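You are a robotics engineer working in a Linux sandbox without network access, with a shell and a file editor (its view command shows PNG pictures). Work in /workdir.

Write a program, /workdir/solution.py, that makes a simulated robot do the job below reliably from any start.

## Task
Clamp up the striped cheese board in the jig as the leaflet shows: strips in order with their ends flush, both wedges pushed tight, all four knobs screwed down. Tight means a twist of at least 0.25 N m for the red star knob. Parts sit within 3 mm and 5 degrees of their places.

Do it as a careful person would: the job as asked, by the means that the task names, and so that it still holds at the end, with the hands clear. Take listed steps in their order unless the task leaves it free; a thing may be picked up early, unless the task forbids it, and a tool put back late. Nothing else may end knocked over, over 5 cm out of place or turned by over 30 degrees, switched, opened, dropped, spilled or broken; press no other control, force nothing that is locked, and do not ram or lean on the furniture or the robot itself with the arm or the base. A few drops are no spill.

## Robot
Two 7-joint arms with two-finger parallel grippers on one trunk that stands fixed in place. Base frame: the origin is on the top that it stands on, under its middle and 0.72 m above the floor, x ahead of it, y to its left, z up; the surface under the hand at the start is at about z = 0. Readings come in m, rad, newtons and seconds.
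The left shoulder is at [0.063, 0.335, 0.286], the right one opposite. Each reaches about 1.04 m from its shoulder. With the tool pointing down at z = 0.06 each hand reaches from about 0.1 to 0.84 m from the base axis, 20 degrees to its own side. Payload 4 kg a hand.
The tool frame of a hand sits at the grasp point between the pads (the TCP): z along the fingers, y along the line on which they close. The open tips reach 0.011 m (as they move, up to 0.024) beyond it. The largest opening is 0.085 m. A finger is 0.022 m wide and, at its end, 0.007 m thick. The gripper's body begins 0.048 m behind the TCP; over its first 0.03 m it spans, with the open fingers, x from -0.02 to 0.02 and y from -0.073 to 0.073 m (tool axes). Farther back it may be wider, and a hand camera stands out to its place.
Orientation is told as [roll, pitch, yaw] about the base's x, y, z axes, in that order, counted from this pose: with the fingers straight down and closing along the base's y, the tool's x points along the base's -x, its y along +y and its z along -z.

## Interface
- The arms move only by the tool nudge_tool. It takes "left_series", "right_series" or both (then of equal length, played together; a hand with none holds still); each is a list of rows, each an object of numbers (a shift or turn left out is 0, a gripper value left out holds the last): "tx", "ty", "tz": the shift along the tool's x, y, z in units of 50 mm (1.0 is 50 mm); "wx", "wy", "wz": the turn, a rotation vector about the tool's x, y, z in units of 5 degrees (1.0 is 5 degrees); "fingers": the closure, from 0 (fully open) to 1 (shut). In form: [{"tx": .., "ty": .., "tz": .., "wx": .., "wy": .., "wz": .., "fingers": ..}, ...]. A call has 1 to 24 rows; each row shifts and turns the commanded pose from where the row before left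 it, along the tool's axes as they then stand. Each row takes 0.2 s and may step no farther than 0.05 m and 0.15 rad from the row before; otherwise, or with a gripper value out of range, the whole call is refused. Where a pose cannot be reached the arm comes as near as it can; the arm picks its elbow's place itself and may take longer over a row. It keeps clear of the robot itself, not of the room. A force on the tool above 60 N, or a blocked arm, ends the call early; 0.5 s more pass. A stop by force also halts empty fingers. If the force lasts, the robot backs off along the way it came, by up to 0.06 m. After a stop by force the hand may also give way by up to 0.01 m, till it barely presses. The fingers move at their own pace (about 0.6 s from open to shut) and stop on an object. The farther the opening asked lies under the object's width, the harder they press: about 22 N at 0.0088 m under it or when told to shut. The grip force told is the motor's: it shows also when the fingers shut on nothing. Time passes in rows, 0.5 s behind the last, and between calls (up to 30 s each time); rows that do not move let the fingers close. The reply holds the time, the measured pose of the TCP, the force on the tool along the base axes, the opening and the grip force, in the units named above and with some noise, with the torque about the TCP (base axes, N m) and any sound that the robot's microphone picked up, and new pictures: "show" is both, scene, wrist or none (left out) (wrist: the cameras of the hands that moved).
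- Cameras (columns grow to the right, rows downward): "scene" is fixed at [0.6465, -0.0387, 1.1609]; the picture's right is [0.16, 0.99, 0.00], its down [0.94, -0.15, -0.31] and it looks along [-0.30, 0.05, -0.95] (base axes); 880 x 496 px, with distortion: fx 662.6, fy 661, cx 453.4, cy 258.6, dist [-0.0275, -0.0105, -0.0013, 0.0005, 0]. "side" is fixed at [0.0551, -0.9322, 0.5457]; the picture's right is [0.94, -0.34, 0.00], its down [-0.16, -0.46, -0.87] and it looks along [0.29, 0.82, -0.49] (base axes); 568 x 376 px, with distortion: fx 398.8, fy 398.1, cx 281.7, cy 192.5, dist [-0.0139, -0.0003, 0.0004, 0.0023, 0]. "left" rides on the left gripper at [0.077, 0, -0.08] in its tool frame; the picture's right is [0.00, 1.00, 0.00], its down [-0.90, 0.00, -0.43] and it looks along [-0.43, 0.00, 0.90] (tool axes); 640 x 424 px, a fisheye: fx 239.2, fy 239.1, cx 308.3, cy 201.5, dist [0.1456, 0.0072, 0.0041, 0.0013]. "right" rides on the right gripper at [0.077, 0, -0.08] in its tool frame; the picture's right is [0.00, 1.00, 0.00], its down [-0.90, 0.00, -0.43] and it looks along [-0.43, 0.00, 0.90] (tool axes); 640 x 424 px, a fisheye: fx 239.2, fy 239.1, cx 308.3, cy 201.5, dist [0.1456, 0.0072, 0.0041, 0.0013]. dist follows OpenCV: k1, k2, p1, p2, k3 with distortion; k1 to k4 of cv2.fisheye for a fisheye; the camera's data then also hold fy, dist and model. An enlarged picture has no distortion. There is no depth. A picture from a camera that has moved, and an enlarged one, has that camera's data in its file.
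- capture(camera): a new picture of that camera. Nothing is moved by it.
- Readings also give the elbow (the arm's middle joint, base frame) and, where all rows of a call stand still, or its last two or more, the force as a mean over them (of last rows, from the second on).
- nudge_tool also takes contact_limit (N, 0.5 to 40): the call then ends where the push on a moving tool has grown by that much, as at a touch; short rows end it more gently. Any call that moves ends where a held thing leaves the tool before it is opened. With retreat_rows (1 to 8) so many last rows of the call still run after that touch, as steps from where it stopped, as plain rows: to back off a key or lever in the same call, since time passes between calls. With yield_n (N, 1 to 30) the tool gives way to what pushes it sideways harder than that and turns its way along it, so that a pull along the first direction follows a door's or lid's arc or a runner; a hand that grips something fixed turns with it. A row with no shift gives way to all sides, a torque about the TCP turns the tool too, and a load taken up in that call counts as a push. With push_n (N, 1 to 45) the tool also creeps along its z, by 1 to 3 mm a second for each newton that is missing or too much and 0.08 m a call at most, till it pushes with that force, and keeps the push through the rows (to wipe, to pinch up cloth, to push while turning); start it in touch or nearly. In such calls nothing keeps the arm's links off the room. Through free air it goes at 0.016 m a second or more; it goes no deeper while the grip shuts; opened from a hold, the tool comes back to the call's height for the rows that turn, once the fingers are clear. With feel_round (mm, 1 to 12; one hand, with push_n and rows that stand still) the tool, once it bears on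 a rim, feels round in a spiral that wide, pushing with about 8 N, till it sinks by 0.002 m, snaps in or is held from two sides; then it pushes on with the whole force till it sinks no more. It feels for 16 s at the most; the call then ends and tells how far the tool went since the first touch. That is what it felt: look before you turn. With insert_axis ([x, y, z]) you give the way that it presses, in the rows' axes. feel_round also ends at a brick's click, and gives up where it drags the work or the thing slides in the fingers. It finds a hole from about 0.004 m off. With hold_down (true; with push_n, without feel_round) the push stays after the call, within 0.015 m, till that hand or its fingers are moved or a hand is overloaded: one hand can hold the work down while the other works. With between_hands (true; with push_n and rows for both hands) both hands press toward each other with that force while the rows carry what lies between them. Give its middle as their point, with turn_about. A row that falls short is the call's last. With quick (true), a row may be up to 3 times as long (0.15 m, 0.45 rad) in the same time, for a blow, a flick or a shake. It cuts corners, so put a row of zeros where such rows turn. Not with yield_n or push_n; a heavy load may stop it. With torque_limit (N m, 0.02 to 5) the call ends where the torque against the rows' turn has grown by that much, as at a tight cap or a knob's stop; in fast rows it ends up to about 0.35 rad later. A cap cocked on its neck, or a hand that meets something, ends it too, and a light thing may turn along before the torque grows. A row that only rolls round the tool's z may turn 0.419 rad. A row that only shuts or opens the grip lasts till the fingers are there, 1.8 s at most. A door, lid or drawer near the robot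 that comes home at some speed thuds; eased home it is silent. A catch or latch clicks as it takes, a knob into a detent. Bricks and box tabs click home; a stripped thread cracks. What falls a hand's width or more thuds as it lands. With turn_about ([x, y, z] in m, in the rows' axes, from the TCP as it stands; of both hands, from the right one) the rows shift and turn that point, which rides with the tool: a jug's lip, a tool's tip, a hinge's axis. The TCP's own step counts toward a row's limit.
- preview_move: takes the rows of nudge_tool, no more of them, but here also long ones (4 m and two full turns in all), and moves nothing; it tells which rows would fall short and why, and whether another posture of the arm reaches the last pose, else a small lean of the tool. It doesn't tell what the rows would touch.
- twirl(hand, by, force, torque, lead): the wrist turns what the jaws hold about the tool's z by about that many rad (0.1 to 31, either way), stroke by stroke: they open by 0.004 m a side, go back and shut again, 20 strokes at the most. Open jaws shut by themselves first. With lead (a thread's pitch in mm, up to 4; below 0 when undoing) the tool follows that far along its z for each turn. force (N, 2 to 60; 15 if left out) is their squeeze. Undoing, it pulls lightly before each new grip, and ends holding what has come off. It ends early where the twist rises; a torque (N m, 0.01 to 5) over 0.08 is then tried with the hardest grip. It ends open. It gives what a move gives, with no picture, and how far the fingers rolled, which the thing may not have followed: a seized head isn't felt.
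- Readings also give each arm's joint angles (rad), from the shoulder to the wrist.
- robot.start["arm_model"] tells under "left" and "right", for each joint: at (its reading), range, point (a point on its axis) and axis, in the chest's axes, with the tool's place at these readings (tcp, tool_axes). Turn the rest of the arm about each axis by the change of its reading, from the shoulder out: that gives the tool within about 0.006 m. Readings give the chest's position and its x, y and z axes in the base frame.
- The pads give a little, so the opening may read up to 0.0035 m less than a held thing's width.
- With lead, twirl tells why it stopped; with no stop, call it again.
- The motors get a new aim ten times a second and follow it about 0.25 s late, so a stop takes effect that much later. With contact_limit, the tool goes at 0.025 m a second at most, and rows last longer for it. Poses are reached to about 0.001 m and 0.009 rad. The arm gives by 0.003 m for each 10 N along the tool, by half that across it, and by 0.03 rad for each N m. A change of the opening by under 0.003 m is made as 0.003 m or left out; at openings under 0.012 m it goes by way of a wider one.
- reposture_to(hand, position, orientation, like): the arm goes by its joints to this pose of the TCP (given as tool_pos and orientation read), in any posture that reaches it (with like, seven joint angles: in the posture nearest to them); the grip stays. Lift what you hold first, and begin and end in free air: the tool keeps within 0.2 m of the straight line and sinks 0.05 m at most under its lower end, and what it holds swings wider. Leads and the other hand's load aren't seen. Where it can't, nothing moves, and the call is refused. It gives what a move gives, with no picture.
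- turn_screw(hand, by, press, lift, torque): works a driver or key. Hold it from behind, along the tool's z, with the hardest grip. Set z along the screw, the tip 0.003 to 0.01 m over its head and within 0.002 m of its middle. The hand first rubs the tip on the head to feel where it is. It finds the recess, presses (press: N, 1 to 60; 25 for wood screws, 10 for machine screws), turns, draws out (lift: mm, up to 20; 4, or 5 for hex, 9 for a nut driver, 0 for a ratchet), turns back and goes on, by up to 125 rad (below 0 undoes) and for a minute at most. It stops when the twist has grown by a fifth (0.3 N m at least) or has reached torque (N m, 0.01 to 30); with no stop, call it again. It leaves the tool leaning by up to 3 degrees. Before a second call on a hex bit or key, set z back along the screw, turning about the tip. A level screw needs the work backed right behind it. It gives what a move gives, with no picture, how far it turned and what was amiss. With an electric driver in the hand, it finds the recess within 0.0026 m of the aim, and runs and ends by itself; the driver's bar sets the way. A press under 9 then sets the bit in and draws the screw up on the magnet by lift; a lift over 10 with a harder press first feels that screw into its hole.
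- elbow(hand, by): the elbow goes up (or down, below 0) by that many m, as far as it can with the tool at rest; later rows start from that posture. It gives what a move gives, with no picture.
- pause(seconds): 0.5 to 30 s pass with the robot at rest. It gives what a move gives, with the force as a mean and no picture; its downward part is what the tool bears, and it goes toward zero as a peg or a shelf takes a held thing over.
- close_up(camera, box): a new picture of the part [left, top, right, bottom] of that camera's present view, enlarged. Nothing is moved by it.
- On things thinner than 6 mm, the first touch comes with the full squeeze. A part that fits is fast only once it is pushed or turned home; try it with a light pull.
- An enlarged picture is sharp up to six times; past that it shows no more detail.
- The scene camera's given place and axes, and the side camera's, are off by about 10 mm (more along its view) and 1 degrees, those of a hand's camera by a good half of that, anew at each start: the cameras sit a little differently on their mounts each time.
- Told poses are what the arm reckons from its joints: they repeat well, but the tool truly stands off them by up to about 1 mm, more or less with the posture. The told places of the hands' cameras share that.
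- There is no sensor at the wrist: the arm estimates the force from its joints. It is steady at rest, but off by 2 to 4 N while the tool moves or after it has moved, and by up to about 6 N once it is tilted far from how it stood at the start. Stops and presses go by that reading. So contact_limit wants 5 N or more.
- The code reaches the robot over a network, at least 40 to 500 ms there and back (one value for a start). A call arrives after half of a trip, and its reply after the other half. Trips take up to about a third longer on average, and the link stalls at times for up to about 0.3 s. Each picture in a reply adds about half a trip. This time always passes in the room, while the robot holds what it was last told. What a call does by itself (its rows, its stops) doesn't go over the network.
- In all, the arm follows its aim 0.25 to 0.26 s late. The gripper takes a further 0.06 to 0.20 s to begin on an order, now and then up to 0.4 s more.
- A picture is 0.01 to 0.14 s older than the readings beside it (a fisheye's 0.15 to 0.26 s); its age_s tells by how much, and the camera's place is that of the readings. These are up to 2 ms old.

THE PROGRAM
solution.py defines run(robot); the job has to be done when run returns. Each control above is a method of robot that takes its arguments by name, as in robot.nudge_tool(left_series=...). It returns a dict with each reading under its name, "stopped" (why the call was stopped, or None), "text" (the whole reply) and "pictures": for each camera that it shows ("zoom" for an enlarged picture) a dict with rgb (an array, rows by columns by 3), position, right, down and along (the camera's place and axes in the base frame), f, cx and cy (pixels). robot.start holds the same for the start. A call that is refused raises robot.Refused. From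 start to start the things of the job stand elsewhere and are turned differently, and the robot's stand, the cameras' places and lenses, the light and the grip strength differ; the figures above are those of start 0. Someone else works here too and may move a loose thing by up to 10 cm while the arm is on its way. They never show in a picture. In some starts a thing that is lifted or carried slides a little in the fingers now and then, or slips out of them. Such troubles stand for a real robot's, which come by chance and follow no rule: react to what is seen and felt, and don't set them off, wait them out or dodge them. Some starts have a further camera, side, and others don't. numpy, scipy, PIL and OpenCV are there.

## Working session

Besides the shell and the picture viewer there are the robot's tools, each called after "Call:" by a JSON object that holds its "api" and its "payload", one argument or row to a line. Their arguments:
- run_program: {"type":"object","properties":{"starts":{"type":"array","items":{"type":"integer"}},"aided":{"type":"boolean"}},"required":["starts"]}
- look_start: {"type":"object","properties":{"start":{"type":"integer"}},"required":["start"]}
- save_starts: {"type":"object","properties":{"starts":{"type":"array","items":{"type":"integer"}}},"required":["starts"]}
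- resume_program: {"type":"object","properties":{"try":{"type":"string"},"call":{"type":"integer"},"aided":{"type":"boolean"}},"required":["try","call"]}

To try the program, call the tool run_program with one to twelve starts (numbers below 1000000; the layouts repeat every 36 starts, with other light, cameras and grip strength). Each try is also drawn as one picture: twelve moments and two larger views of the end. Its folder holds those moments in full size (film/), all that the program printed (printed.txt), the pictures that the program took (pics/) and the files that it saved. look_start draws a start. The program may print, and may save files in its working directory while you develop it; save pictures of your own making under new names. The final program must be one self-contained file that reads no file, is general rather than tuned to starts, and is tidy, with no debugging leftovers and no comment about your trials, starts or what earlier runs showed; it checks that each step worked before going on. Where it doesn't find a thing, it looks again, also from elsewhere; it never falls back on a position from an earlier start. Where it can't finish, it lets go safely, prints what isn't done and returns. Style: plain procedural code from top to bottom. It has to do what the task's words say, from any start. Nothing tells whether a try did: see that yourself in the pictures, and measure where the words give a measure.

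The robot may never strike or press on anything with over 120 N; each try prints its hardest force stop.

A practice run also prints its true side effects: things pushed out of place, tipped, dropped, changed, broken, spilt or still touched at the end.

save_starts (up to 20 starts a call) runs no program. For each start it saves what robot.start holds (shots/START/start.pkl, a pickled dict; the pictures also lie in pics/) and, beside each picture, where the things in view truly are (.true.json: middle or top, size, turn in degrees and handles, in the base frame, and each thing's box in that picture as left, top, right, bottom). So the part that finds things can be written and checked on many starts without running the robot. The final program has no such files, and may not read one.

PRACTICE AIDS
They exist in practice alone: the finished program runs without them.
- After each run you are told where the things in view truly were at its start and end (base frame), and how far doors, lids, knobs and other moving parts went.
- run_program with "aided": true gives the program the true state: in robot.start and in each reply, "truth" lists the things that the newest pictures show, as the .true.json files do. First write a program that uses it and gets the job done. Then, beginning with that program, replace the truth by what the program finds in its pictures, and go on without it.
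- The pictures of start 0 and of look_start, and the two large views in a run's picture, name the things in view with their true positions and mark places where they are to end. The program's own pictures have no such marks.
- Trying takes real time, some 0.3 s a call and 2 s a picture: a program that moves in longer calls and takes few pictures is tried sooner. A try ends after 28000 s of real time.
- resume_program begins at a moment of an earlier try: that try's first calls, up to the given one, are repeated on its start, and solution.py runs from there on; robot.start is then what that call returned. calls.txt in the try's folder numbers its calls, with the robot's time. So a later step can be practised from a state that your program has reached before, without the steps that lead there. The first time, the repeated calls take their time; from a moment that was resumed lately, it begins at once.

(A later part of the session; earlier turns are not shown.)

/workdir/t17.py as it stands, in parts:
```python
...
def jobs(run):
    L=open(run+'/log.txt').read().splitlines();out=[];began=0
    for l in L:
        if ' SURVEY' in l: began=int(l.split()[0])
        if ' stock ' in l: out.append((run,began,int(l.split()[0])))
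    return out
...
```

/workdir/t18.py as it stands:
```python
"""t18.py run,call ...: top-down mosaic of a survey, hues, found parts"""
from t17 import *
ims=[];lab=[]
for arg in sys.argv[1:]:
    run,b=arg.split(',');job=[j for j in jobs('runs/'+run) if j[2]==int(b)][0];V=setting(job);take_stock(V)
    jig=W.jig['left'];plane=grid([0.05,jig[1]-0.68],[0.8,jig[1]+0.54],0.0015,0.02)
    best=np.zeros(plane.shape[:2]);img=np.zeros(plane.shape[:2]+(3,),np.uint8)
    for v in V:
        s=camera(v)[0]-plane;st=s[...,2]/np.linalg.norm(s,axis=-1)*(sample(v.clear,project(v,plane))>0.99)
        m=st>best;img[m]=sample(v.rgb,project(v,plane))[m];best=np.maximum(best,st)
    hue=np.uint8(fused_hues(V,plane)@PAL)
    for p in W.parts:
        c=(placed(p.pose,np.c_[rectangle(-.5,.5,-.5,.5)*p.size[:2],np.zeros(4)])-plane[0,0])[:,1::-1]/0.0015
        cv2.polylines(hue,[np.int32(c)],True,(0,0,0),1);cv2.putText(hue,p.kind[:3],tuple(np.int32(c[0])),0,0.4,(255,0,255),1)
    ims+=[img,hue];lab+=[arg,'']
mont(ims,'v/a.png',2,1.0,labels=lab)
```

```bash
cd /workdir; cat src/f_find.py
```

```text
# ---------------------------------------------------------------- finding the parts


def ring(radius, count, lobes=0.0):
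    angles = np.arange(count) * 2 * PI / count
    return (radius + lobes * np.cos(5 * angles))[:, None] * np.c_[np.cos(angles), np.sin(angles)]


def new_part(kind, pose, tilt=0.0):
    """A part in a level frame, about whose x it may have tipped over by the tilt; x is its length unless it stands on end."""
    length, width, height = KINDS[kind][1:4]
    sizes = {0.0: [length, width, height], PI / 2: [length, height, width], ON_END: [width, height, length]}
    size = [length, width, 2 * KNOB_LIES[tilt]] if kind == "knob" else sizes[tilt]
    return SimpleNamespace(kind=kind, pose=np.array(pose, float), size=np.array(size), tilt=tilt, score=0.0,
                           felt=False, pushed=False, tight=False, height=0.0)


def lay(part, tilt):
    part.size, part.tilt = new_part(part.kind, part.pose, tilt).size, tilt


def part_edges(part):
    """The rims of a part; a wedge's thin end and one lobe of a knob point along its x."""
    x, y, z = part.size / 2
    if part.kind == "knob":
        return np.concatenate([edges(ring(0.0159, 30, 0.0026), z, z - 0.012), edges(ring(0.0079, 12), z), edges(ring(0.0042, 8), z)])
    if part.kind == "wedge" and not part.tilt:
        return edges(np.array([[-x, -y], [x, -0.006], [x, 0.006], [-x, y]]), z, -z)
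    if part.tilt == ON_END:
        pieces = halved(edges(rectangle(-x, x, -y, y), z, -z))
        pieces[:, :2, 0] *= np.where(pieces[:, :2, 2] > 0, 0.006 / x, 1)
        uprights = [[[a * x, b * y, -z], [a * 0.006, b * y, z], facing] for a, b in product((-1, 1), repeat=2) for facing in ([a, 0, 0], [0, b, 0])]
        return np.concatenate([pieces, uprights])
    pieces = np.concatenate([edges(rectangle(-x, x, -y, y), z, -z), edges(rectangle(-x, x, -y, y), z, -z, [1, 3])])
    if part.kind == "wedge":
        pieces[:, :2, 2] -= (pieces[:, :2, 2] > 0) * (pieces[:, :2, 0] + x) * 2 * np.tan(TAPER)
    if part.kind == "caul" and not part.tilt:
        return np.concatenate([pieces] + [edges(ring(0.0049, 8) + [end, 0], z) for end in (-STUD_Y, STUD_Y)])
    return pieces


def probes(part):
    """Points of a part's top face, and groups of points just outside it."""
    x, y, _ = part.size / 2
    if part.kind == "knob":
        return ring(0.0105, 10), [ring(0.028, 10)]
    y = 0.006 if part.kind == "wedge" else y
    line = np.linspace(0.003 - x, x - 0.003, 13)
    inside = np.array([[a, b] for a in line for b in (-0.55 * y, 0.55 * y)])
    beside = [np.c_[line[1::2], np.full(6, side * (part.size[1] / 2 + 0.005))] for side in (-1, 1)]
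    return inside, beside + [np.array([[end * (x + a), 0] for a in (0.005, 0.012, 0.022)]) for end in (-1, 1)]


def own_colour(kind, shares):
    return sum(share * shares[..., HUE[name]] for name, share in {KINDS[kind][0]: 1, **TINTS.get(kind, {})}.items())


def any_colour(shares, ground):
    return shares.sum(-1) - shares[..., HUE[ground]]


def over_jig(points):
    return box_gap(W.jig["left"], [0.19, 0.295, 1], points).min() < 0


def guesses(kind, plane, colour):
    """Places and turns at which the map of a colour shows something of this kind's outline."""
    cell, colour = plane[1, 0, 0] - plane[0, 0, 0], np.pad(colour, 100)
    spots = np.argwhere((cv2.blur(colour, (13, 13)) > 0.25) if kind == "knob" else colour > 0.4)
    part = new_part(kind, np.zeros(6))
    inside, outside = probes(part)
    yaws = np.radians(np.arange(0, 180, {"knob": 90, "wedge": 10}.get(kind, 2)))
    flat, index = colour.ravel(), spots @ [colour.shape[1], 1]
    scores = np.zeros((len(spots), len(yaws)))
    for i, yaw in enumerate(yaws):
        steps = [np.rint(points @ turn([0, 0, yaw])[:2, :2].T / cell).astype(int) @ [colour.shape[1], 1]
                 for points in [inside] + outside]
        scores[:, i] = flat[index[:, None] + steps[0]].mean(1)
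        good = scores[:, i] > 0.4
        scores[good, i] -= sum(flat[index[good, None] + step].mean(1) for step in steps[1:]) * 1.2 / len(outside)
    places, turns, best = plane[0, 0, :2] + (spots - 100) * cell, yaws[scores.argmax(1)], scores.max(1)
    found = []
    while len(found) < KINDS[kind][4] + 6 and len(best) and best.max() > 0.35:
        i = best.argmax()
        found.append(np.r_[places[i], plane[0, 0, 2] - part.size[2] / 2, turns[i], 0, 0])
        local = (places - places[i]) @ turn([0, 0, turns[i]])[:2, :2]
        best[np.all(np.abs(local) < part.size[:2] / 2 + [0.01, 0.003], axis=1)] = 0
    return found


def top_colour(part, views):
    """How far a part's top shows its colour; as glare and shade change colours, a wrong one counts half."""
    inside = probes(part)[0]
    points = placed(part.pose, np.c_[inside, np.full(len(inside), part.size[2] / 2)])
    shares = np.concatenate([hues(view, points[None])[0] for view in views]).sum(0)
    wrong = 0.0 if part.kind == "knob" else any_colour(shares, "grey" if over_jig(part.pose[:3]) else "mat")
    return max(own_colour(part.kind, shares), 0.5 * wrong) / max(shares.sum(), 0.5 * len(inside))


def holes_up(caul, views):
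    spots = placed(caul.pose, [[[end * along, 0, 0.012] for along in np.linspace(0.115, 0.141, 14)] for end in (-1, 1)])
    for view in views:
        light = sample(view.rgb, project(view, spots)).mean(-1)
        if np.any((light[:, 7:].min(1) < 0.55 * np.median(light[:, :6], 1)) & (sample(view.clear, project(view, spots)).min(1) > 0)):
            return True
    return False


def best_views(views, point, count):
    middle = np.array(point[:3])[None, None]
    seen = [view for view in views if sample(view.clear, project(view, middle))[0, 0] > 0.99]
    return sorted(seen, key=lambda view: (middle[0, 0] - camera(view)[0])[2] / np.linalg.norm(middle - camera(view)[0]))[:count]


def knob_pattern(pose, eye, height):
    """Where a knob shows red (above 0) and where not (below 0) when seen from the eye, on a level map of 1 mm cells round it."""
    def cells(outline, *levels):
        rays = np.concatenate([placed(pose, np.c_[outline[:, ::-1], np.full(len(outline), z)]) for z in levels]) - eye
        return np.int32(8 * ((eye + rays * (height - eye[2]) / rays[:, 2:] - pose[:3])[:, 1::-1] * 1000 + 35))

    body, brass = np.zeros((2, 70, 70), np.float32)
    cv2.fillConvexPoly(body, cv2.convexHull(cells(ring(0.0087, 12), -0.011, 0)), 1, shift=3)
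    for z in np.linspace(-0.0005, 0.0103, 6):
        cv2.fillPoly(body, [cells(ring(0.0161, 30, 0.0026), z)], 1, shift=3)
    facing = frame(pose)[:, 2] @ (eye - pose[:3]) > 0
    cv2.fillPoly(brass, [cells(ring(0.0074, 12), 0.011) if facing else cells(ring(0.004, 12), -0.011)], 1, shift=3)
    band = cv2.dilate(body, cv2.getStructuringElement(cv2.MORPH_ELLIPSE, (7, 7))) - body
    body *= 1 - brass
    return body / body.sum() - (band + 1.5 * brass) / band.sum()


def knob_lies(guess, floor, views):
    """For each way in which a knob can lie on a floor, the pose near the guess that agrees best with the colours."""
    plane = grid(guess[:2] - 0.05, guess[:2] + 0.0495, 0.001, floor + 0.014)
    reds = [own_colour("knob", hues(view, plane)) for view in views]
    best = {}
    for tilt, height in KNOB_LIES.items():
        poses = [np.r_[guess[:2], floor + height, wrap(guess[3] + k * PI / 15), 0, tilt] for k in (range(-3, 3) if tilt % PI == 0 else range(30))]
        merits = np.array([np.mean([cv2.matchTemplate(red, knob_pattern(pose, camera(view)[0], floor + 0.014), cv2.TM_CCORR)
                                    for view, red in zip(views, reds)], 0) for pose in poses])
        k, i, j = np.unravel_index(merits.argmax(), merits.shape)
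        best[tilt] = new_part("knob", poses[k] + [(i - 15) / 1000, (j - 15) / 1000, 0, 0, 0, -tilt], tilt)
        best[tilt].score = merits.max()
    return best


def refine(kind, guess, floor, views, expected=None):
    """The best fit among the ways in which a part of this kind may lie near the guess, on a floor of about that height."""
    ways = [(0, 0, 0)]
    if kind == "knob":
        lies = knob_lies(guess, floor, views)
        guess, ways = lies[0].pose, [(PI / 10 + yaw, 0, 0) for yaw in (0, -0.4, 0.4)]
    elif kind == "wedge":
        ways += [(PI, 0, 0), (0, 0, PI / 2), (PI, 0, PI / 2)] + [(k * PI / 6, 0, ON_END) for k in range(6)]
    elif kind == "bar":
        ways += [(0, -0.35, 0), (0, 0.35, 0)]
    elif kind != "caul":
        ways += [(0, 0, PI / 2)]
    parts = []
    for yaw, roll, tilt in ways:
        part = new_part(kind, guess + [0, 0, 0, yaw, 0, roll], tilt)
        part.pose[2] = floor + part.size[2] / 2
        short = part.size[0] < 0.1
        spread = [0.003, 0.003, 0.004, 0.12 if short else 0.02, 0.025, 0.12 if kind == "bar" else 0.02]
        part.pose, quality, _ = fit(views, part_edges(part), part.pose, spread)
        sunk = max(0.0, part.size[2] / 2 - 0.002 - part.pose[2])
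        part.score = quality * min(1.0, top_colour(part, views) / 0.7) * (0.95 if tilt or roll else 1) - 40 * sunk
        parts.append(part)
    part = max(parts, key=lambda part: part.score)
    if kind == "caul" and not holes_up(part, views):
        lay(part, PI / 2)
        part.score *= 0.8
    if kind == "knob":
        if max(p.score for p in lies.values()) > 0.55: log('lies', guess[:3], np.array([p.score for p in lies.values()]), 'edges %.2f %.1f' % (part.score, part.pose[2] * 1000))  # DEV
        merits = {tilt: way.score + 0.08 * (tilt == expected) for tilt, way in lies.items()}
        merits[0] += 0.02 + max(0, part.score - 0.38)
        best = lies[max(merits, key=merits.get)]
        if best.tilt and best.score > 0.55:
            part, best.score = best, best.score - 0.17
    return part


def box_gap(pose, size, points):
    """Distance of points from a box; below zero inside it."""
    over = np.abs((points - pose[:3]) @ frame(pose)) - np.asarray(size) / 2
    return np.linalg.norm(np.maximum(over, 0), axis=-1) + np.minimum(over.max(-1), 0)


def centre_line(part):
    return placed(part.pose, np.linspace(-0.45, 0.45, 10)[:, None] * [part.size[0], 0, 0])


def is_rail(part):
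    return any(np.mean(box_gap(chain(W.jig["left"], np.r_[x, y, 0, 0, 0, 0]), [0.012, length, 0.03], centre_line(part)) < 0) > 0.75
               for x, y, length in RAILS) and part.kind != "knob" and part.pose[2] < part.size[2] / 2 + 0.004


def overlap(part, other):
    line = centre_line(part)
    crossing = abs(wrap(part.pose[3] - other.pose[3], PI)) > 0.1 and part.kind != "knob"
    return np.mean(box_gap(other.pose, other.size + [0, 0, 0 if crossing or part.kind != other.kind else 0.05], line) < 0.001)


def off_limits(points):
    """Where the leaflets stand, and what lies beyond them or belongs to the next place on the bench."""
    x, y, _ = np.moveaxis((points - W.leaflet[:3]) @ turn([0, 0, W.leaflet[3]]), -1, 0)
    return ((x > -0.004) & (np.abs(y) < 0.212)) | (x > 0.195) | (((points - W.jig["left"][:3]) @ frame(W.jig["left"]))[..., 1] < -0.66)


def colour_map(views, low, high, floor):
    """A level map of the colours within a window, without the jig's walls."""
    plane = grid(low, high, 0.002, max(floor + 0.019, 0.022))
    shares = fused_hues(views, plane)
    x, y, _ = np.moveaxis((plane - W.jig["left"][:3]) @ frame(W.jig["left"]), -1, 0)
    walls = (y > FENCE) | (y < -0.121) | ((x > STOP) & (y > -0.057))
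    shares[(np.abs(x) < 0.1) & (np.abs(y) < 0.152) & (walls | (floor < FLOOR))] = 0
    shares[off_limits(plane)] = 0
    return plane, shares


def find_kind(kind, views, plane, colour, floor):
    """The loose parts of one kind that show on the map of a colour, on a floor of about that height."""
    floor, parts = max(floor, 0.0035 * (kind in ORDER)), []
    found = [refine(kind, guess, floor, best) for guess in guesses(kind, plane, colour) if (best := best_views(views, guess, 4))]
    for part in sorted(found, key=lambda part: -part.score):
        if part.score > 0.3 and not is_rail(part) and all(overlap(part, other) < 0.3 for other in parts + W.laid):
            parts.append(part)
    return parts


def find_by_colour(views, low, high, floor):
    plane, shares = colour_map(views, low, high, floor)
    parts = find_kind("caul", views, plane, own_colour("caul", shares), floor)
    for part in parts:
        shares[box_gap(part.pose, part.size + [0, 0, 0.05], plane) < 0.002] = 0
    return parts + [part for kind in KINDS if kind != "caul" for part in find_kind(kind, views, plane, own_colour(kind, shares), floor)]


def lacking(known):
    """The kinds of which too few are known."""
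    return [kind for kind in KINDS if sum(part.kind == kind for part in known) < KINDS[kind][4]]


def find_by_outline(views, low, high, known):
    """Parts of the lacking kinds on the mat, whatever colour they show."""
    kinds = [kind for kind in lacking(known) if kind != "knob"]
    if not kinds:
        return []
    plane, shares = colour_map(views, low, high, 0.0)
    for part in known:
        shares[box_gap(part.pose, part.size + [0, 0, 0.05], plane) < 0.002] = 0
    return [part for kind in kinds for part in find_kind(kind, views, plane, any_colour(shares, "mat"), 0.0)]


def unexplained(view, kind, known):
    """A half-size picture: above 0 where a kind's colour shows, below 0 where not, and 0 where a known thing has that colour too."""
    shares = hues_at(view, np.mgrid[:len(view.rgb):2, :len(view.rgb):2].T)
    image = np.ascontiguousarray(own_colour(kind, shares) - 0.5 * shares.sum(-1))
    boxes = [(part.pose, part.size) for part in known if KINDS[part.kind][0] == KINDS[kind][0]]
    if KINDS[kind][0] in ("pale", "walnut"):
        boxes += [(chain(W.jig["left"], np.r_[x, y, top / 2, 0, 0, 0]), [a, b, top]) for x, y, a, b, top in BLOCKS[1:]]
    for pose, size in boxes:
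        corners = placed(pose, np.array(list(product((-0.5, 0.5), repeat=3))) * np.add(size, 0.002))
        cv2.fillConvexPoly(image, cv2.convexHull(np.int32(np.clip(project(view, corners), -2e4, 2e4) / 2)), 0)
    return image


def space_guesses(kind, views, known):
    """Poses, at any height and slope, at which a part of this kind would account for colour that nothing known explains."""
    jig, cell, dice = W.jig["left"], np.array([0.003, 0.003, 0.005]), np.random.default_rng(W.surveys)
    cells = np.stack([grid([0.08, jig[1] - 0.6], [0.75, jig[1] + 0.53], cell[0], z) for z in np.arange(0.002, 0.1, cell[2])], 2)
    volume, seen = np.zeros((2,) + cells.shape[:3], np.float32)
    for view in views:
        pixels = project(view, cells)
        weight = sample(view.clear, pixels) * np.clip(1.2 - np.linalg.norm(cells[:, :, :1, :2] - view.place[:2], axis=-1) / 0.3, 0, 1)
        volume, seen = volume + weight * sample(unexplained(view, kind, known), pixels / 2), seen + weight
    volume = np.pad(np.where(off_limits(cells), -0.5, volume / np.maximum(seen, 0.3)), 1, constant_values=-0.5)
    inner = np.array(list(product(np.linspace(-0.47, 0.47, 12), (-0.3, 0.3), (-0.3, 0.3)))) * KINDS[kind][1:4]
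    found = []
    while len(found) < 4 and volume.max() > 0.15:
        spots = cells[0, 0, 0] + (np.argwhere(volume > 0.4 * volume.max()) - 1) * cell
        tries = np.c_[dice.choice(spots, 20000), dice.uniform(0, PI, 20000), dice.normal(0, 0.1, 20000)]
        for width in (1.0, 0.6, 0.4, 0.2, 0.1):
            frames = Rotation.from_euler("ZY", tries[:, 3:]).as_matrix()
            index = np.int32(np.clip((tries[:, None, :3] + inner @ frames.transpose(0, 2, 1) - cells[0, 0, 0]) / cell + 1.5, 0, np.array(volume.shape) - 1))
            merits = volume[tuple(index.T)].mean(0) - 0.05 * np.abs(tries[:, 4])
            best = np.argsort(-merits)[:30]
            steps = dice.normal(0, width, (3000, 5)) * [0.1 * KINDS[kind][1], 0.003, 0.005, 0.007 / KINDS[kind][1], 0.06]
            parents = dice.choice(best, 3000)
            tries = np.r_[tries[best], tries[parents] + np.c_[np.einsum("nij,nj->ni", frames[parents], steps[:, :3]), steps[:, 3:]]]
        pose, merit = np.r_[tries[0], 0], merits.max()
        log('space', kind, within(pose, jig), '%.2f' % merit)  # DEV
        if merit < 0.05:
            break
        found.append(pose)
        volume[1:-1, 1:-1, 1:-1][box_gap(pose, np.add(KINDS[kind][1:4], [0, 0, 0.02]), cells) < 0.003] = -0.2
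    return found


def find_in_space(kind, views, known):
    """Parts of a kind that lie on the jig or on other parts."""
    points = np.concatenate([W.furniture] + [part_points(part) for part in known])
    parts = []
    for guess in space_guesses(kind, views, known):
        floor = guess[2] - KINDS[kind][3] / 2
        if KINDS[kind][1] < 0.1:
            under = near(points, guess, 0.012)[:, 2]
            floor, guess[4] = under[under < guess[2]].max(initial=0), 0
        if best := best_views(views, guess, 5):
            parts.append(refine(kind, guess, floor, best))
            log('  ->', within(parts[-1].pose, W.jig["left"]), parts[-1].tilt, '%.2f' % parts[-1].score)  # DEV
    return [part for part in parts if part.score > 0.25 and not is_rail(part) and all(overlap(part, other) < 0.3 for other in W.laid)]
```

```bash
cd /workdir; cat src/g_space.py src/h_survey.py; cat t17.py
```

```text
# ---------------------------------------------------------------- keeping clear


def top_points(pose, size, spacing=0.004):
    x, y = (np.linspace(-s / 2, s / 2, int(np.ceil(s / spacing)) + 1) for s in size[:2])
    return placed(pose, np.stack([*np.meshgrid(x, y), np.full((len(y), len(x)), size[2] / 2)], -1).reshape(-1, 3))


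def furniture_points():
    """Points on all that stands fixed: the jig, the leaflets, the window and the robot's own columns."""
    jig = [top_points(np.r_[x, y, 0, 0, 0, 0], [a, b, 2 * top]) for x, y, a, b, top in BLOCKS]
    for end in (-1, 1):
        jig.append(np.c_[ring(0.007, 12) + [end * PEG_X, PEG_Y], np.full(12, 0.038)])
        jig += [np.c_[ring(0.004, 6) + [end * STUD_X, side * STUD_Y], np.full(6, z)]
                for side in (-1, 1) for z in (0.046, 0.056, 0.066, STUD_TOP)]
    slope = top_points(np.r_[0.05, 0, 0.1395, 0, -np.radians(70), 0], [0.297, 0.43, 0.006], 0.012)
    tent = np.r_[slope, slope * [-1, 1, 1] + [0.2, 0, 0]]
    stand = np.r_[W.leaflet[:4], 0, 0]
    window = grid([0, -0.8], [0.5, 0.7], 0.03, 0.235).reshape(-1, 3)[:, ::-1]
    columns = [np.c_[ring(radius, 16) + place, np.full(16, z)] for z in np.arange(0.01, 0.36, 0.02)
               for place, radius in (([0.06, 0.33], 0.06 + 0.03 * (z > 0.2)), ([0.06, -0.33], 0.06 + 0.03 * (z > 0.2)), ([0.0, 0.0], 0.065))]
    return np.concatenate([placed(W.jig["left"], np.concatenate(jig)), placed(stand, tent),
                           placed(stand, np.r_[tent + [0, -0.86, 0], window])] + columns)


def part_points(part):
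    if part.kind == "knob":
        return placed(part.pose, np.c_[ring(0.0159, 30, 0.0026), np.full(30, part.size[2] / 2)])
    return top_points(part.pose, part.size)


def obstacles(without=None):
    return np.concatenate([W.furniture, W.foreign] + [part_points(part) for part in W.parts + W.laid if part is not without])


def near(points, pose, radius):
    return points[np.hypot(points[:, 0] - pose[0], points[:, 1] - pose[1]) < radius]


def settled(part):
    """A part's pose with the height and slope that its supports give it, where these agree with what was seen."""
    flat, half = part.pose * [1, 1, 0, 1, 0, 0], part.size / 2
    local = (near(obstacles(part), flat, 0.16) - flat[:3]) @ frame(flat)
    bottom = part.pose[2] - half[2] - local[:, 0] * np.tan(part.pose[4])
    under = local[np.all(np.abs(local[:, :2]) < half[:2] - 0.0015, axis=1) & (local[:, 2] < bottom + 0.007)]
    supports, slopes = np.r_[under[:, ::2], [[-half[0], 0], [half[0], 0]]], np.linspace(-0.4, 0.4, 401)
    heights = (supports[:, 1] + slopes[:, None] * supports[:, 0]).max(1)
    best = np.argmin(heights + 0.002 * np.abs(slopes - part.pose[4]))
    pose = np.r_[part.pose[:2], heights[best] + half[2], part.pose[3], slopes[best], part.pose[5]]
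    return pose if abs(pose[2] - part.pose[2]) < 0.008 and abs(pose[4] - part.pose[4]) < 0.1 else part.pose


def tip_length(opening):
    return np.interp(opening, [0, 0.017, 0.034, 0.051, 0.07, 0.085], [0.024, 0.0244, 0.0235, 0.0207, 0.016, 0.011])


def hand_boxes(opening):
    """The hand as boxes (low and high corner) in its upright frame, where the camera stands out toward -x."""
    tip, half = -tip_length(opening), opening / 2
    finger = np.array([[[-0.011, half, tip], [0.011, half + 0.0073, tip + 0.0065]],
                       [[-0.011, half, tip + 0.0065], [0.011, half + 0.014, tip + 0.04]],
                       [[-0.016, half, tip + 0.04], [0.016, half + 0.034, 0.05]]])
    knuckles = [[[-0.021, -wide, low], [0.021, wide, low + 0.028]]
                for wide, low in ((0.049 + 0.6 * half, 0.046), (0.063 + 0.26 * half, 0.072))]
    body = [[[-0.046, -0.046, 0.062], [0.046, 0.046, 0.36]], [[-0.11, -0.028, 0.053], [0.0, 0.028, 0.12]],
            [[-0.1, -0.05, 0.12], [0.0, 0.05, 0.22]], [[0.0, -0.035, 0.075], [0.062, 0.035, 0.135]]]
    return np.concatenate([finger, finger * [1, -1, 1], knuckles, body])


def clearance(pose, boxes, points):
    """The least gap, up to 0.01 m, between boxes that ride on a pose and the points or the bench."""
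    middles, halves = boxes.mean(1), np.abs(boxes[:, 1] - boxes[:, 0]) / 2
    directions = frame(pose)
    bottoms = pose[2] + middles @ directions[2] - halves @ np.abs(directions[2])
    gap = min(bottoms.min(), 0.01)
    points = points[points[:, 2] > bottoms.min() - gap]
    local = directions.T @ (points - pose[:3]).T
    for middle, half in zip(middles, halves):
        gap = (np.abs(local - middle[:, None]) - half[:, None]).max(0).min(initial=gap)
    return gap


def part_box(part):
    return np.array([[-part.size / 2, part.size / 2]])


def is_free(hand, poses, points, opening):
    """Whether the hand, with what it holds, can pass through these poses while its fingers go to an opening."""
    half, held = max(opening, opening_of(hand)) / 2 + 0.008, W.held[hand]
    boxes = np.r_[hand_boxes(opening), [[[-0.011, -half, -tip_length(min(opening, opening_of(hand)))], [0.011, half, 0.0]]]]
    for pose in poses:
        around = near(points, pose, 0.3)
        if strain(hand, pose) == np.inf or clearance(pose, boxes, around) < 0.006:
            return False
        if held and clearance(chain(pose, held.grip), part_box(held), around) < 0.006:
            return False
    return True


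def eased(hand, pose):
    """The pose, shifted toward or away from the shoulder to where the arm works with ease."""
    reach = (wrist(pose) - SHOULDER[hand])[:2]
    return pose + np.r_[reach * (np.clip(np.linalg.norm(reach), 0.33, 0.48) / np.linalg.norm(reach) - 1), 0, 0, 0, 0]


def route(hand, goal, opening=None):
    """Poses that lead up, across and down to a goal in free air, or None."""
    start, points = W.aim[hand], obstacles()
    points = points[points[:, 2] > 0.028]
    first, last = eased(hand, start), eased(hand, goal)
    hubs = [[], [first], [last], [first, last], [first, eased(hand, (first + last) / 2), last],
            [np.r_[0.37, start[1:]], np.r_[0.37, goal[1:]]]]
    for height, hub in product((0.0, 0.135, 0.19, 0.26, 0.34), hubs):
        poses = [np.r_[pose[:2], max(pose[2], height), pose[3:]] for pose in [start] + hub + [goal]]
        steps = np.concatenate([between(a, b, 0.015, 0.08) for a, b in zip(poses, poses[1:])])
        if min(pose[2] for pose in poses) > 0.075 and is_free(hand, steps, points, opening_of(hand) if opening is None else opening):
            return [pose for pose in poses if np.abs(pose - start).max() > 1e-6 and np.abs(pose - goal).max() > 1e-6] + [goal]
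    return None


def travel(hand, goal, opening=None):
    """Take the hand to a goal in free air, with the other arm out of the way."""
    other = OTHER[hand]
    if not W.held[other] and np.abs(W.aim[other] - rest_pose(other)).max() > 0.01:
        rest(other)
    poses = route(hand, goal, opening)
    if poses is None: log('no route', hand, W.aim[hand], goal)  # DEV
    if poses is None or not move(hand, *np.repeat(poses, 2, axis=0), opening=opening):
        return False
    return reposture(hand, goal, W.read[hand + "_joint angles"]) or not W.read["stopped"]


def rest(hand):
    poses = route(hand, rest_pose(hand))
    move(hand, *(poses or [np.r_[W.aim[hand][:2], 0.34, W.aim[hand][3:]]]))
    straighten(hand)


def leaned(pose, point, lean):
    """The pose, tipped about a point so that its top moves along the level vector lean by that angle."""
    tipping = turn([-lean[1], lean[0], 0])
    return wound(pose_from(point + tipping @ (pose[:3] - point), tipping @ frame(pose)), pose[3])


def view_pose(hand, target, distance, yaw):
    """A pose from which the hand's camera sees the target, leaning as far as the arm's reach asks for."""
    target = np.r_[target[:2], 0.02]
    pose = chain(np.r_[target, yaw, 0, 0], np.r_[0.077 - 0.16 * distance, 0, 0.987 * distance - 0.08, 0, 0, 0])
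    inward = -np.array([np.cos(bearing(hand, target)), np.sin(bearing(hand, target))])
    for angle in np.arange(0, 0.9, 0.05):
        tipped = for_arm(hand, leaned(pose, target, angle * inward))
        if np.linalg.norm(wrist(tipped) - SHOULDER[hand]) < 0.7:
            break
    return tipped


# ---------------------------------------------------------------- looking round


def view_from_above(hand, pose, box=AHEAD):
    """A picture from high over the bench, where nothing stands in the way."""
    if not move(hand, pose, settle=1):
        straighten(hand)
        move(hand, pose, settle=1)
    return snap(hand, box)


def find_jig():
    for y in (0.26, 0.55, 0.0, 0.4, -0.15):
        jig = spot_jig(view_from_above("left", view_pose("left", [0.36, y], 0.44, -PI), (108, 0, 508, 250)))
        if jig is not None:
            return jig
    raise RuntimeError("the jig is not to be seen")


def calibration_views(hand, jig, distance):
    away = bearing(hand, jig) - PI
    return [view_from_above(hand, view_pose(hand, placed(jig, [0, aside, 0]), distance, away + yaw))
            for yaw, aside in ((-1.3, 0.05), (-0.4, -0.09), (0.4, 0.09), (1.3, -0.05))]


def working_views(hand, jig):
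    """Pictures of the jig from the height at which the hand works over it."""
    poses = [for_arm(hand, chain(jig, np.r_[0, aside, 0.115, yaw, 0, 0])) for aside, yaw in ((0.04, 0), (0.04, PI / 2), (-0.04, PI), (-0.04, -PI / 2))]
    return [view_from_above(hand, pose, WIDE) for pose in sorted(poses, key=lambda pose: -pose[3]) if strain(hand, pose) < 1.6]


def bench_views(hand, jig, nudge):
    """Pictures of that part of the bench which this hand overlooks."""
    columns = [y for y in jig[1] + nudge + np.array([-0.47, -0.22, 0.02, 0.22, 0.42]) if (y > -0.06) == (hand == "left")]
    views = []
    for i, y in enumerate(columns[::int(SIDE[hand])]):
        for x in (0.24 + nudge, 0.52 - abs(nudge))[::1 - 2 * (i % 2)]:
            views.append(view_from_above(hand, view_pose(hand, [x, y], 0.38, -PI)))
    return views


def likeliest(found):
    """The best of the finds: no two in one place, and no more of a kind than there are."""
    parts = []
    for part in sorted(found, key=lambda part: -part.score - part.felt):
        if (sum(other.kind == part.kind for other in parts + W.laid) < KINDS[part.kind][4]
                and all(overlap(part, other) < 0.3 for other in parts)):
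            parts.append(part)
    return parts


def certain(found):
    """The parts whose places are not in doubt."""
    return [part for part in likeliest(found) if part.score > 0.42] + W.laid


def take_stock(views):
    """List the loose parts from pictures of the whole bench, and mark where the mat is not bare."""
    jig = W.jig["left"]
    found = [part for part in W.parts if part.felt and look_at(part, best_views(views, part.pose, 4))]
    found += find_by_colour(views, [0.02, jig[1] - 0.68], [0.76, jig[1] + 0.54], 0.0)
    if W.surveys:
        found += [part for part in find_by_colour(views, jig[:2] - [0.2, 0.25], jig[:2] + [0.2, 0.25], FLOOR) if is_stray(part) and part.pose[2] > 0.022]
    found += find_by_outline(views, [0.1, jig[1] - 0.56], [0.73, jig[1] + 0.52], certain(found))
    known = certain(found)
    W.parts = likeliest(found + [part for kind in lacking(known) for part in find_in_space(kind, views, known)])
    for part in W.parts:
        part.pose = settled(part)
    plane = grid([0.1, jig[1] - 0.5], [0.62, jig[1] + 0.45], 0.005, 0.003)
    W.clutter = plane[fused_hues(views, plane)[..., HUE["mat"]] < 0.6]
    plane = grid([0.1, jig[1] - 0.75], [0.62, jig[1] - 0.5], 0.005, 0.02)
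    shares = fused_hues(views, plane)
    W.foreign = plane[cv2.blur(shares.sum(-1) - shares[..., HUE["mat"]], (3, 3)) > 0.75] + [0, 0, 0.02]
    for part in W.parts:
        W.foreign = W.foreign[box_gap(part.pose, part.size + [0, 0, 0.1], W.foreign) > 0.008]
    W.surveys, W.misses = W.surveys + 1, W.misses + 1 if lacking(W.parts + W.laid) else 0
    W.stale = 0 < W.misses < 3
    log('stock', len(W.parts), 'of', len(found), 'min', min([p.score for p in W.parts] + [9]), [(p.kind, p.pose) for p in W.parts if p.tilt])  # DEV


def first_survey():
    """Find the jig, calibrate both cameras on it, and find the leaflet and the parts."""
    jig, views = find_jig(), []
    for hand in ("left", "right"):
        bench = bench_views(hand, jig, 0.0)
        close = calibration_views(hand, jig, 0.31) + [view for view in bench if np.linalg.norm(view.place[:2] - jig[:2]) < 0.33]
        if not calibrate(hand, close, jig) and not calibrate(hand, close + calibration_views(hand, jig, 0.36), jig):
            raise RuntimeError(f"the {hand} camera could not be calibrated on the jig")
        calibrate(hand, close + working_views(hand, W.jig[hand]) + [view for view in bench if not any(view is other for other in close)], W.jig[hand])
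        move(hand, raised(W.aim[hand], 0.1), rest_pose(hand))
        straighten(hand)
        jig, views = W.jig["left"], views + bench
    guess = chain(jig, np.r_[0.196, 0, 0, 0, -np.radians(70), 0])
    pose, quality, _ = fit([view for view in views if view.place[0] > 0.4], edges(rectangle(0, 0.297, -0.21, 0.21), 0, None, [0, 2, 3]),
                           guess, [0.008, 0.008, 1e-4, 0.03, 0.02, 1e-4])
    W.leaflet = pose if quality > 0.25 else guess
    W.furniture = furniture_points()
    take_stock(views)


def survey():
    """Look over the whole bench again, each time from other places."""
    log('SURVEY')  # DEV
    views = []
    for hand in OTHER:
        rest(hand)
    for hand in OTHER:
        move(hand, opening=0.085)
        views += bench_views(hand, W.jig["left"], (0.0, 0.035, -0.035)[W.surveys % 3])
        if hand == ("left" if W.jig["left"][1] > 0 else "right"):
            views += calibration_views(hand, W.jig[hand], 0.31)
        rest(hand)
    take_stock(views)
"""t17.py glob [every]: redo the surveys of runs offline"""
from lib import *
import lib;lib.log=lambda *a:None
def jobs(run):
    L=open(run+'/log.txt').read().splitlines();out=[];began=0
    for l in L:
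        if ' SURVEY' in l: began=int(l.split()[0])
        if ' stock ' in l: out.append((run,began,int(l.split()[0])))
    return out
def setting(job):
    run,a,b=job
    fs=sorted(glob.glob(run+'/state_*.pkl'),key=lambda f:int(f.split('_')[-1][:-4]));ns=[int(f.split('_')[-1][:-4]) for f in fs]
    k=max([i for i,n in enumerate(ns) if n<=a]+[0])
    V=state(run,k)
    if a==0: W.laid=[];W.surveys=0;W.parts=[]
    V=[v for v in V if a<int(v.tag.split()[0])<=b and 'view_from' in v.tag and (a or (abs(v.place[2]-0.394)<0.012 and abs(wrap(v.pose[3]-PI))<0.2) or abs(wrap(v.pose[3]-PI))<0.12 and v.place[2]>0.345)]
    return V
def one(job):
    run,a,b=job;V=setting(job)
    t=time.process_time();take_stock(V)
    lack={k:KINDS[k][4]-sum(p.kind==k for p in W.parts+W.laid) for k in KINDS}
    o=[x for x in compare(W.parts,tparts(layout(run)))[0] if not x.startswith('k0') or 'TILT' in x]
    print(run[5:],b,len(V),'%.0fs'%(time.process_time()-t),'lack',{k:n for k,n in lack.items() if n},o,'min %.2f'%min([p.score for p in W.parts]+[9]),flush=True)
if __name__=='__main__':
    from multiprocessing import Pool
    cv2.setNumThreads(1)
    J=[];most=int(sys.argv[2]) if len(sys.argv)>2 else 4
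    for r in sorted(glob.glob('runs/'+sys.argv[1])):
        if os.path.exists(r+'/d.pkl') and glob.glob(r+'/state_*'): J+=jobs(r)[:most]
    Pool(2).map(one,J,1)
```

```bash
cd /workdir; python - <<'E'
from t17 import *
J=[]
for r in sorted(glob.glob('runs/03[389]_*')):
    if os.path.exists(r+'/d.pkl') and glob.glob(r+'/state_*'): J+=jobs(r)[:3]
print(len(J))
E
for i in $(seq 55); do [ -f /tmp/bash_jobs.1000/355174a583cb/rc ] && break; sleep 10; done; tail -52 /tmp/bash_jobs.1000/355174a583cb/stdout | grep -v "^0.._start.. \["
```

```text
73
033_start36 63 11 20s lack {} ['maple [0, -1, -2, -7, 0, 21] side1/0 0.55'] min 0.54
033_start37 129 10 32s lack {} ['FALSE maple [ 0.467 -0.34   0.009  1.464] 0.62'] min 0.40
033_start38 393 10 24s lack {} ['FALSE walnut [ 0.349 -0.035  0.027  0.001] 0.58'] min 0.54
033_start40 63 11 23s lack {} ['bar [1, 0, -3, 2, 0, -389] side0/25 0.61', 'maple [1, -1, -1, 3, 58, 76] side1/3 0.57'] min 0.44
033_start40 449 10 31s lack {} ['bar [-3, -10, -3, -20, 0, 49] side0/25 0.57'] min 0.44
033_start42 63 11 27s lack {} ['maple [1, -1, -1, -2, 60, 6] side1/3 0.53', 'maple [2, 0, -2, 11, 0, -23] side1/0 0.52'] min 0.43
033_start43 63 11 24s lack {} ['maple [-2, 0, -2, 0, 0, 1] side1/0 0.51'] min 0.44
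033_start43 363 10 36s lack {} ['walnut [-1, 3, 2, -2, 0, 48] side0/90 0.46'] min 0.46
033_start43 515 10 33s lack {} ['FALSE wedge [ 0.239 -0.306  0.011  2.364] 0.56'] min 0.44
033_start44 63 11 36s lack {} ['FALSE maple [ 0.623  0.405  0.009 -0.032] 0.48', 'FALSE walnut [0.31  0.37  0.013 0.187] 0.33'] min 0.33
033_start44 180 10 56s lack {'walnut': 1} ['maple [0, -7, -2, 19, -64, 3] side1/4 0.55', 'FALSE maple [0.622 0.404 0.009 3.112] 0.49'] min 0.38
033_start44 322 10 47s lack {} ['maple [0, -7, -2, 17, -64, -12] side1/4 0.57', 'caul [4, -8, 24, -3, 12, 67] side0/0 0.46'] min 0.41
038_start48 352 10 34s lack {} ['bar [3, -1, 0, -1, 0, 22] side0/0 0.77', 'wedge [3, -1, 0, 2, 0, -1] side0/0 0.72', 'FALSE walnut [0.239 0.732 0.011 2.815] 0.63'] min 0.54
038_start48 418 10 29s lack {} ['wedge [3, 0, 0, 4, 0, -3] side0/0 0.67', 'FALSE walnut [0.325 0.128 0.009 1.572] 0.63', 'bar [3, 0, 0, -9, 0, 18] side0/0 0.55'] min 0.46
038_start49 395 10 29s lack {} ['FALSE walnut [ 0.33   0.015  0.027 -0.   ] 0.53'] min 0.48
038_start50 284 10 29s lack {} ['FALSE maple [ 0.206 -0.411  0.009  2.907] 0.76', 'maple [1, 0, -1, 5, -60, -6] side1/3 0.57'] min 0.46
038_start52 63 11 22s lack {} ['maple [1, -1, -2, -7, 0, 47] side1/0 0.57'] min 0.45
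038_start53 63 11 23s lack {} ['maple [4, 1, -1, -3, 0, 1] side0/0 0.60'] min 0.48
038_start53 113 10 33s lack {} ['maple [3, 1, -2, -1, 0, -29] side1/0 0.58', 'FALSE walnut [0.209 0.06  0.009 1.574] 0.58'] min 0.47
038_start53 268 10 36s lack {} ['FALSE walnut [0.169 0.04  0.009 1.568] 0.58'] min 0.45
038_start56 177 10 30s lack {} ['FALSE maple [ 0.341 -0.205  0.014  3.078] 0.66'] min 0.44
038_start57 63 11 23s lack {} ['maple [0, -1, -2, -5, 0, 14] side1/0 0.52'] min 0.49
038_start57 231 10 36s lack {} ['cherry [0, 11, -1, -44, 0, 3] side0/0 0.55'] min 0.48
038_start59 63 11 26s lack {} ['maple [0, 1, -2, -9, 0, 12] side1/0 0.66', 'maple [-1, 0, -1, 7, -68, 30] side1/4 0.62'] min 0.43
038_start59 287 10 37s lack {} ['FALSE maple [ 0.328 -0.262  0.015  3.016] 0.75'] min 0.43
038_start59 436 10 34s lack {} ['FALSE bar [ 0.228 -0.356  0.013  0.618] 0.60'] min 0.43
039_start61 128 10 26s lack {} ['FALSE maple [0.297 0.259 0.014 0.426] 0.69'] min 0.59
039_start61 282 10 32s lack {} ['FALSE maple [0.297 0.259 0.014 0.426] 0.65', 'FALSE cherry [ 0.341 -0.176  0.015  2.9  ] 0.58'] min 0.53
039_start62 63 11 35s lack {} ['maple [0, 0, -2, -2, 0, 9] side1/0 0.57', 'bar [-3, -1, 0, 0, 0, 50] side0/0 0.56', 'maple [-3, -1, -2, -11, 0, 22] side1/0 0.51', 'maple [1, 1, -2, -5, 0, -16] side1/0 0.50'] min 0.38
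039_start62 178 10 46s lack {} ['maple [2, -3, -1, -118, 0, 12] side0/0 0.60', 'maple [1, 1, -2, -6, 0, -5] side1/0 0.56', 'maple [-1, -1, -2, -10, 0, -8] side1/0 0.52'] min 0.38
039_start62 298 10 39s lack {} ['maple [1, 1, -2, -4, 0, -1] side1/0 0.47', 'maple [-1, -1, -2, -8, 0, 50] side1/0 0.45', 'walnut [-13, -2, -3, -88, 62, -4] side1/4 0.32'] min 0.32
039_start63 326 10 27s lack {} ['padauk [2, -15, -4, -70, 0, -1] side1/0 0.53'] min 0.47
039_start63 388 10 28s lack {} ['FALSE padauk [ 0.21   0.044  0.009 -1.56 ] 0.54'] min 0.54
039_start64 493 10 28s lack {} ['FALSE caul [0.52  0.073 0.012 1.612] 0.58'] min 0.50
039_start69 63 11 20s lack {} ['maple [1, 1, -1, -3, -68, 13] side1/4 0.53'] min 0.47
039_start70 55 11 19s lack {} ['bar [4, 0, 0, -2, 0, 68] side0/0 0.62', 'walnut [3, 1, -1, 1, 0, 14] side0/0 0.60', 'padauk [5, 0, -1, 3, 0, 31] side0/0 0.59', 'maple [3, 1, -1, 5, 0, -7] side0/0 0.53'] min 0.45
039_start70 118 10 24s lack {} ['bar [3, 0, 0, -5, 0, 24] side0/0 0.63', 'FALSE maple [0.332 0.165 0.014 0.277] 0.58'] min 0.45
039_start70 528 10 27s lack {} ['FALSE caul [0.417 0.533 0.07  1.663] 0.43'] min 0.43
039_start71 63 11 18s lack {} ['maple [1, -2, -2, -5, 0, -29] side1/0 0.58'] min 0.43
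039_start71 211 10 29s lack {} ['FALSE walnut [ 0.613 -0.339  0.009  1.59 ] 0.49'] min 0.44
039_start71 386 10 27s lack {} ['FALSE maple [ 0.288 -0.144  0.009 -0.019] 0.44'] min 0.44

real	18m40.265s
user	35m54.618s
sys	0m46.057s
```

```bash
cd /workdir; cat t27.py; timeout 300 python t27.py 033_start44,63 2>&1 | tail -40 | cut -c1-200; python t18.py 033_start44,63
```

```text
"""t27.py run,call ...: redo a survey, verbosely"""
from t17 import *
lib.log=lambda *a:print(*a) if a[0] in('space','  ->') else None
for arg in sys.argv[1:]:
    run,b=arg.split(',');job=[j for j in jobs('runs/'+run) if j[2]==int(b)][0];V=setting(job)
    t=time.process_time();take_stock(V);print(arg,len(V),'%.0fs'%(time.process_time()-t),'lack',lacking(W.parts+W.laid))
    for p in W.parts:
        if p.tilt or p.pose[2]>0.02 or p.score<0.45: print('   ',p.kind,p.pose,p.tilt,'%.2f'%p.score)
space walnut [-0.067 -0.309  0.012  1.49  -0.01   0.   ] 0.02
space knob [-0.165  0.361  0.013  2.241  0.029  0.   ] 0.34
space knob [ 0.145  0.374  0.017 -3.028 -0.026  0.   ] 0.25
space knob [0.206 0.275 0.017 1.442 0.005 0.   ] 0.25
space knob [-0.154  0.359  0.046  1.591  0.04   0.   ] 0.10
  -> [-0.163  0.362  0.01   1.902  0.005 -0.028] 0 0.39
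  -> [ 0.145  0.373  0.01  -2.647 -0.009  0.018] 0 0.41
  -> [ 0.207  0.273  0.01   2.194 -0.013 -0.015] 0 0.41
  -> [-0.162  0.362  0.012  1.895  0.017 -0.039] 0 0.40
033_start44,63 11 35s lack []
    knob [ 0.49   0.22   0.011  0.536  0.    -0.006] 0 0.43
    knob [ 0.556  0.294  0.011  2.201  0.    -0.012] 0 0.41
    knob [ 0.494  0.394  0.011 -2.644  0.     0.018] 0 0.41
    knob [ 0.187  0.382  0.011  1.898  0.    -0.039] 0 0.40
    walnut [0.31  0.37  0.013 0.187 0.    0.041] 1.5707963267948966 0.33
```

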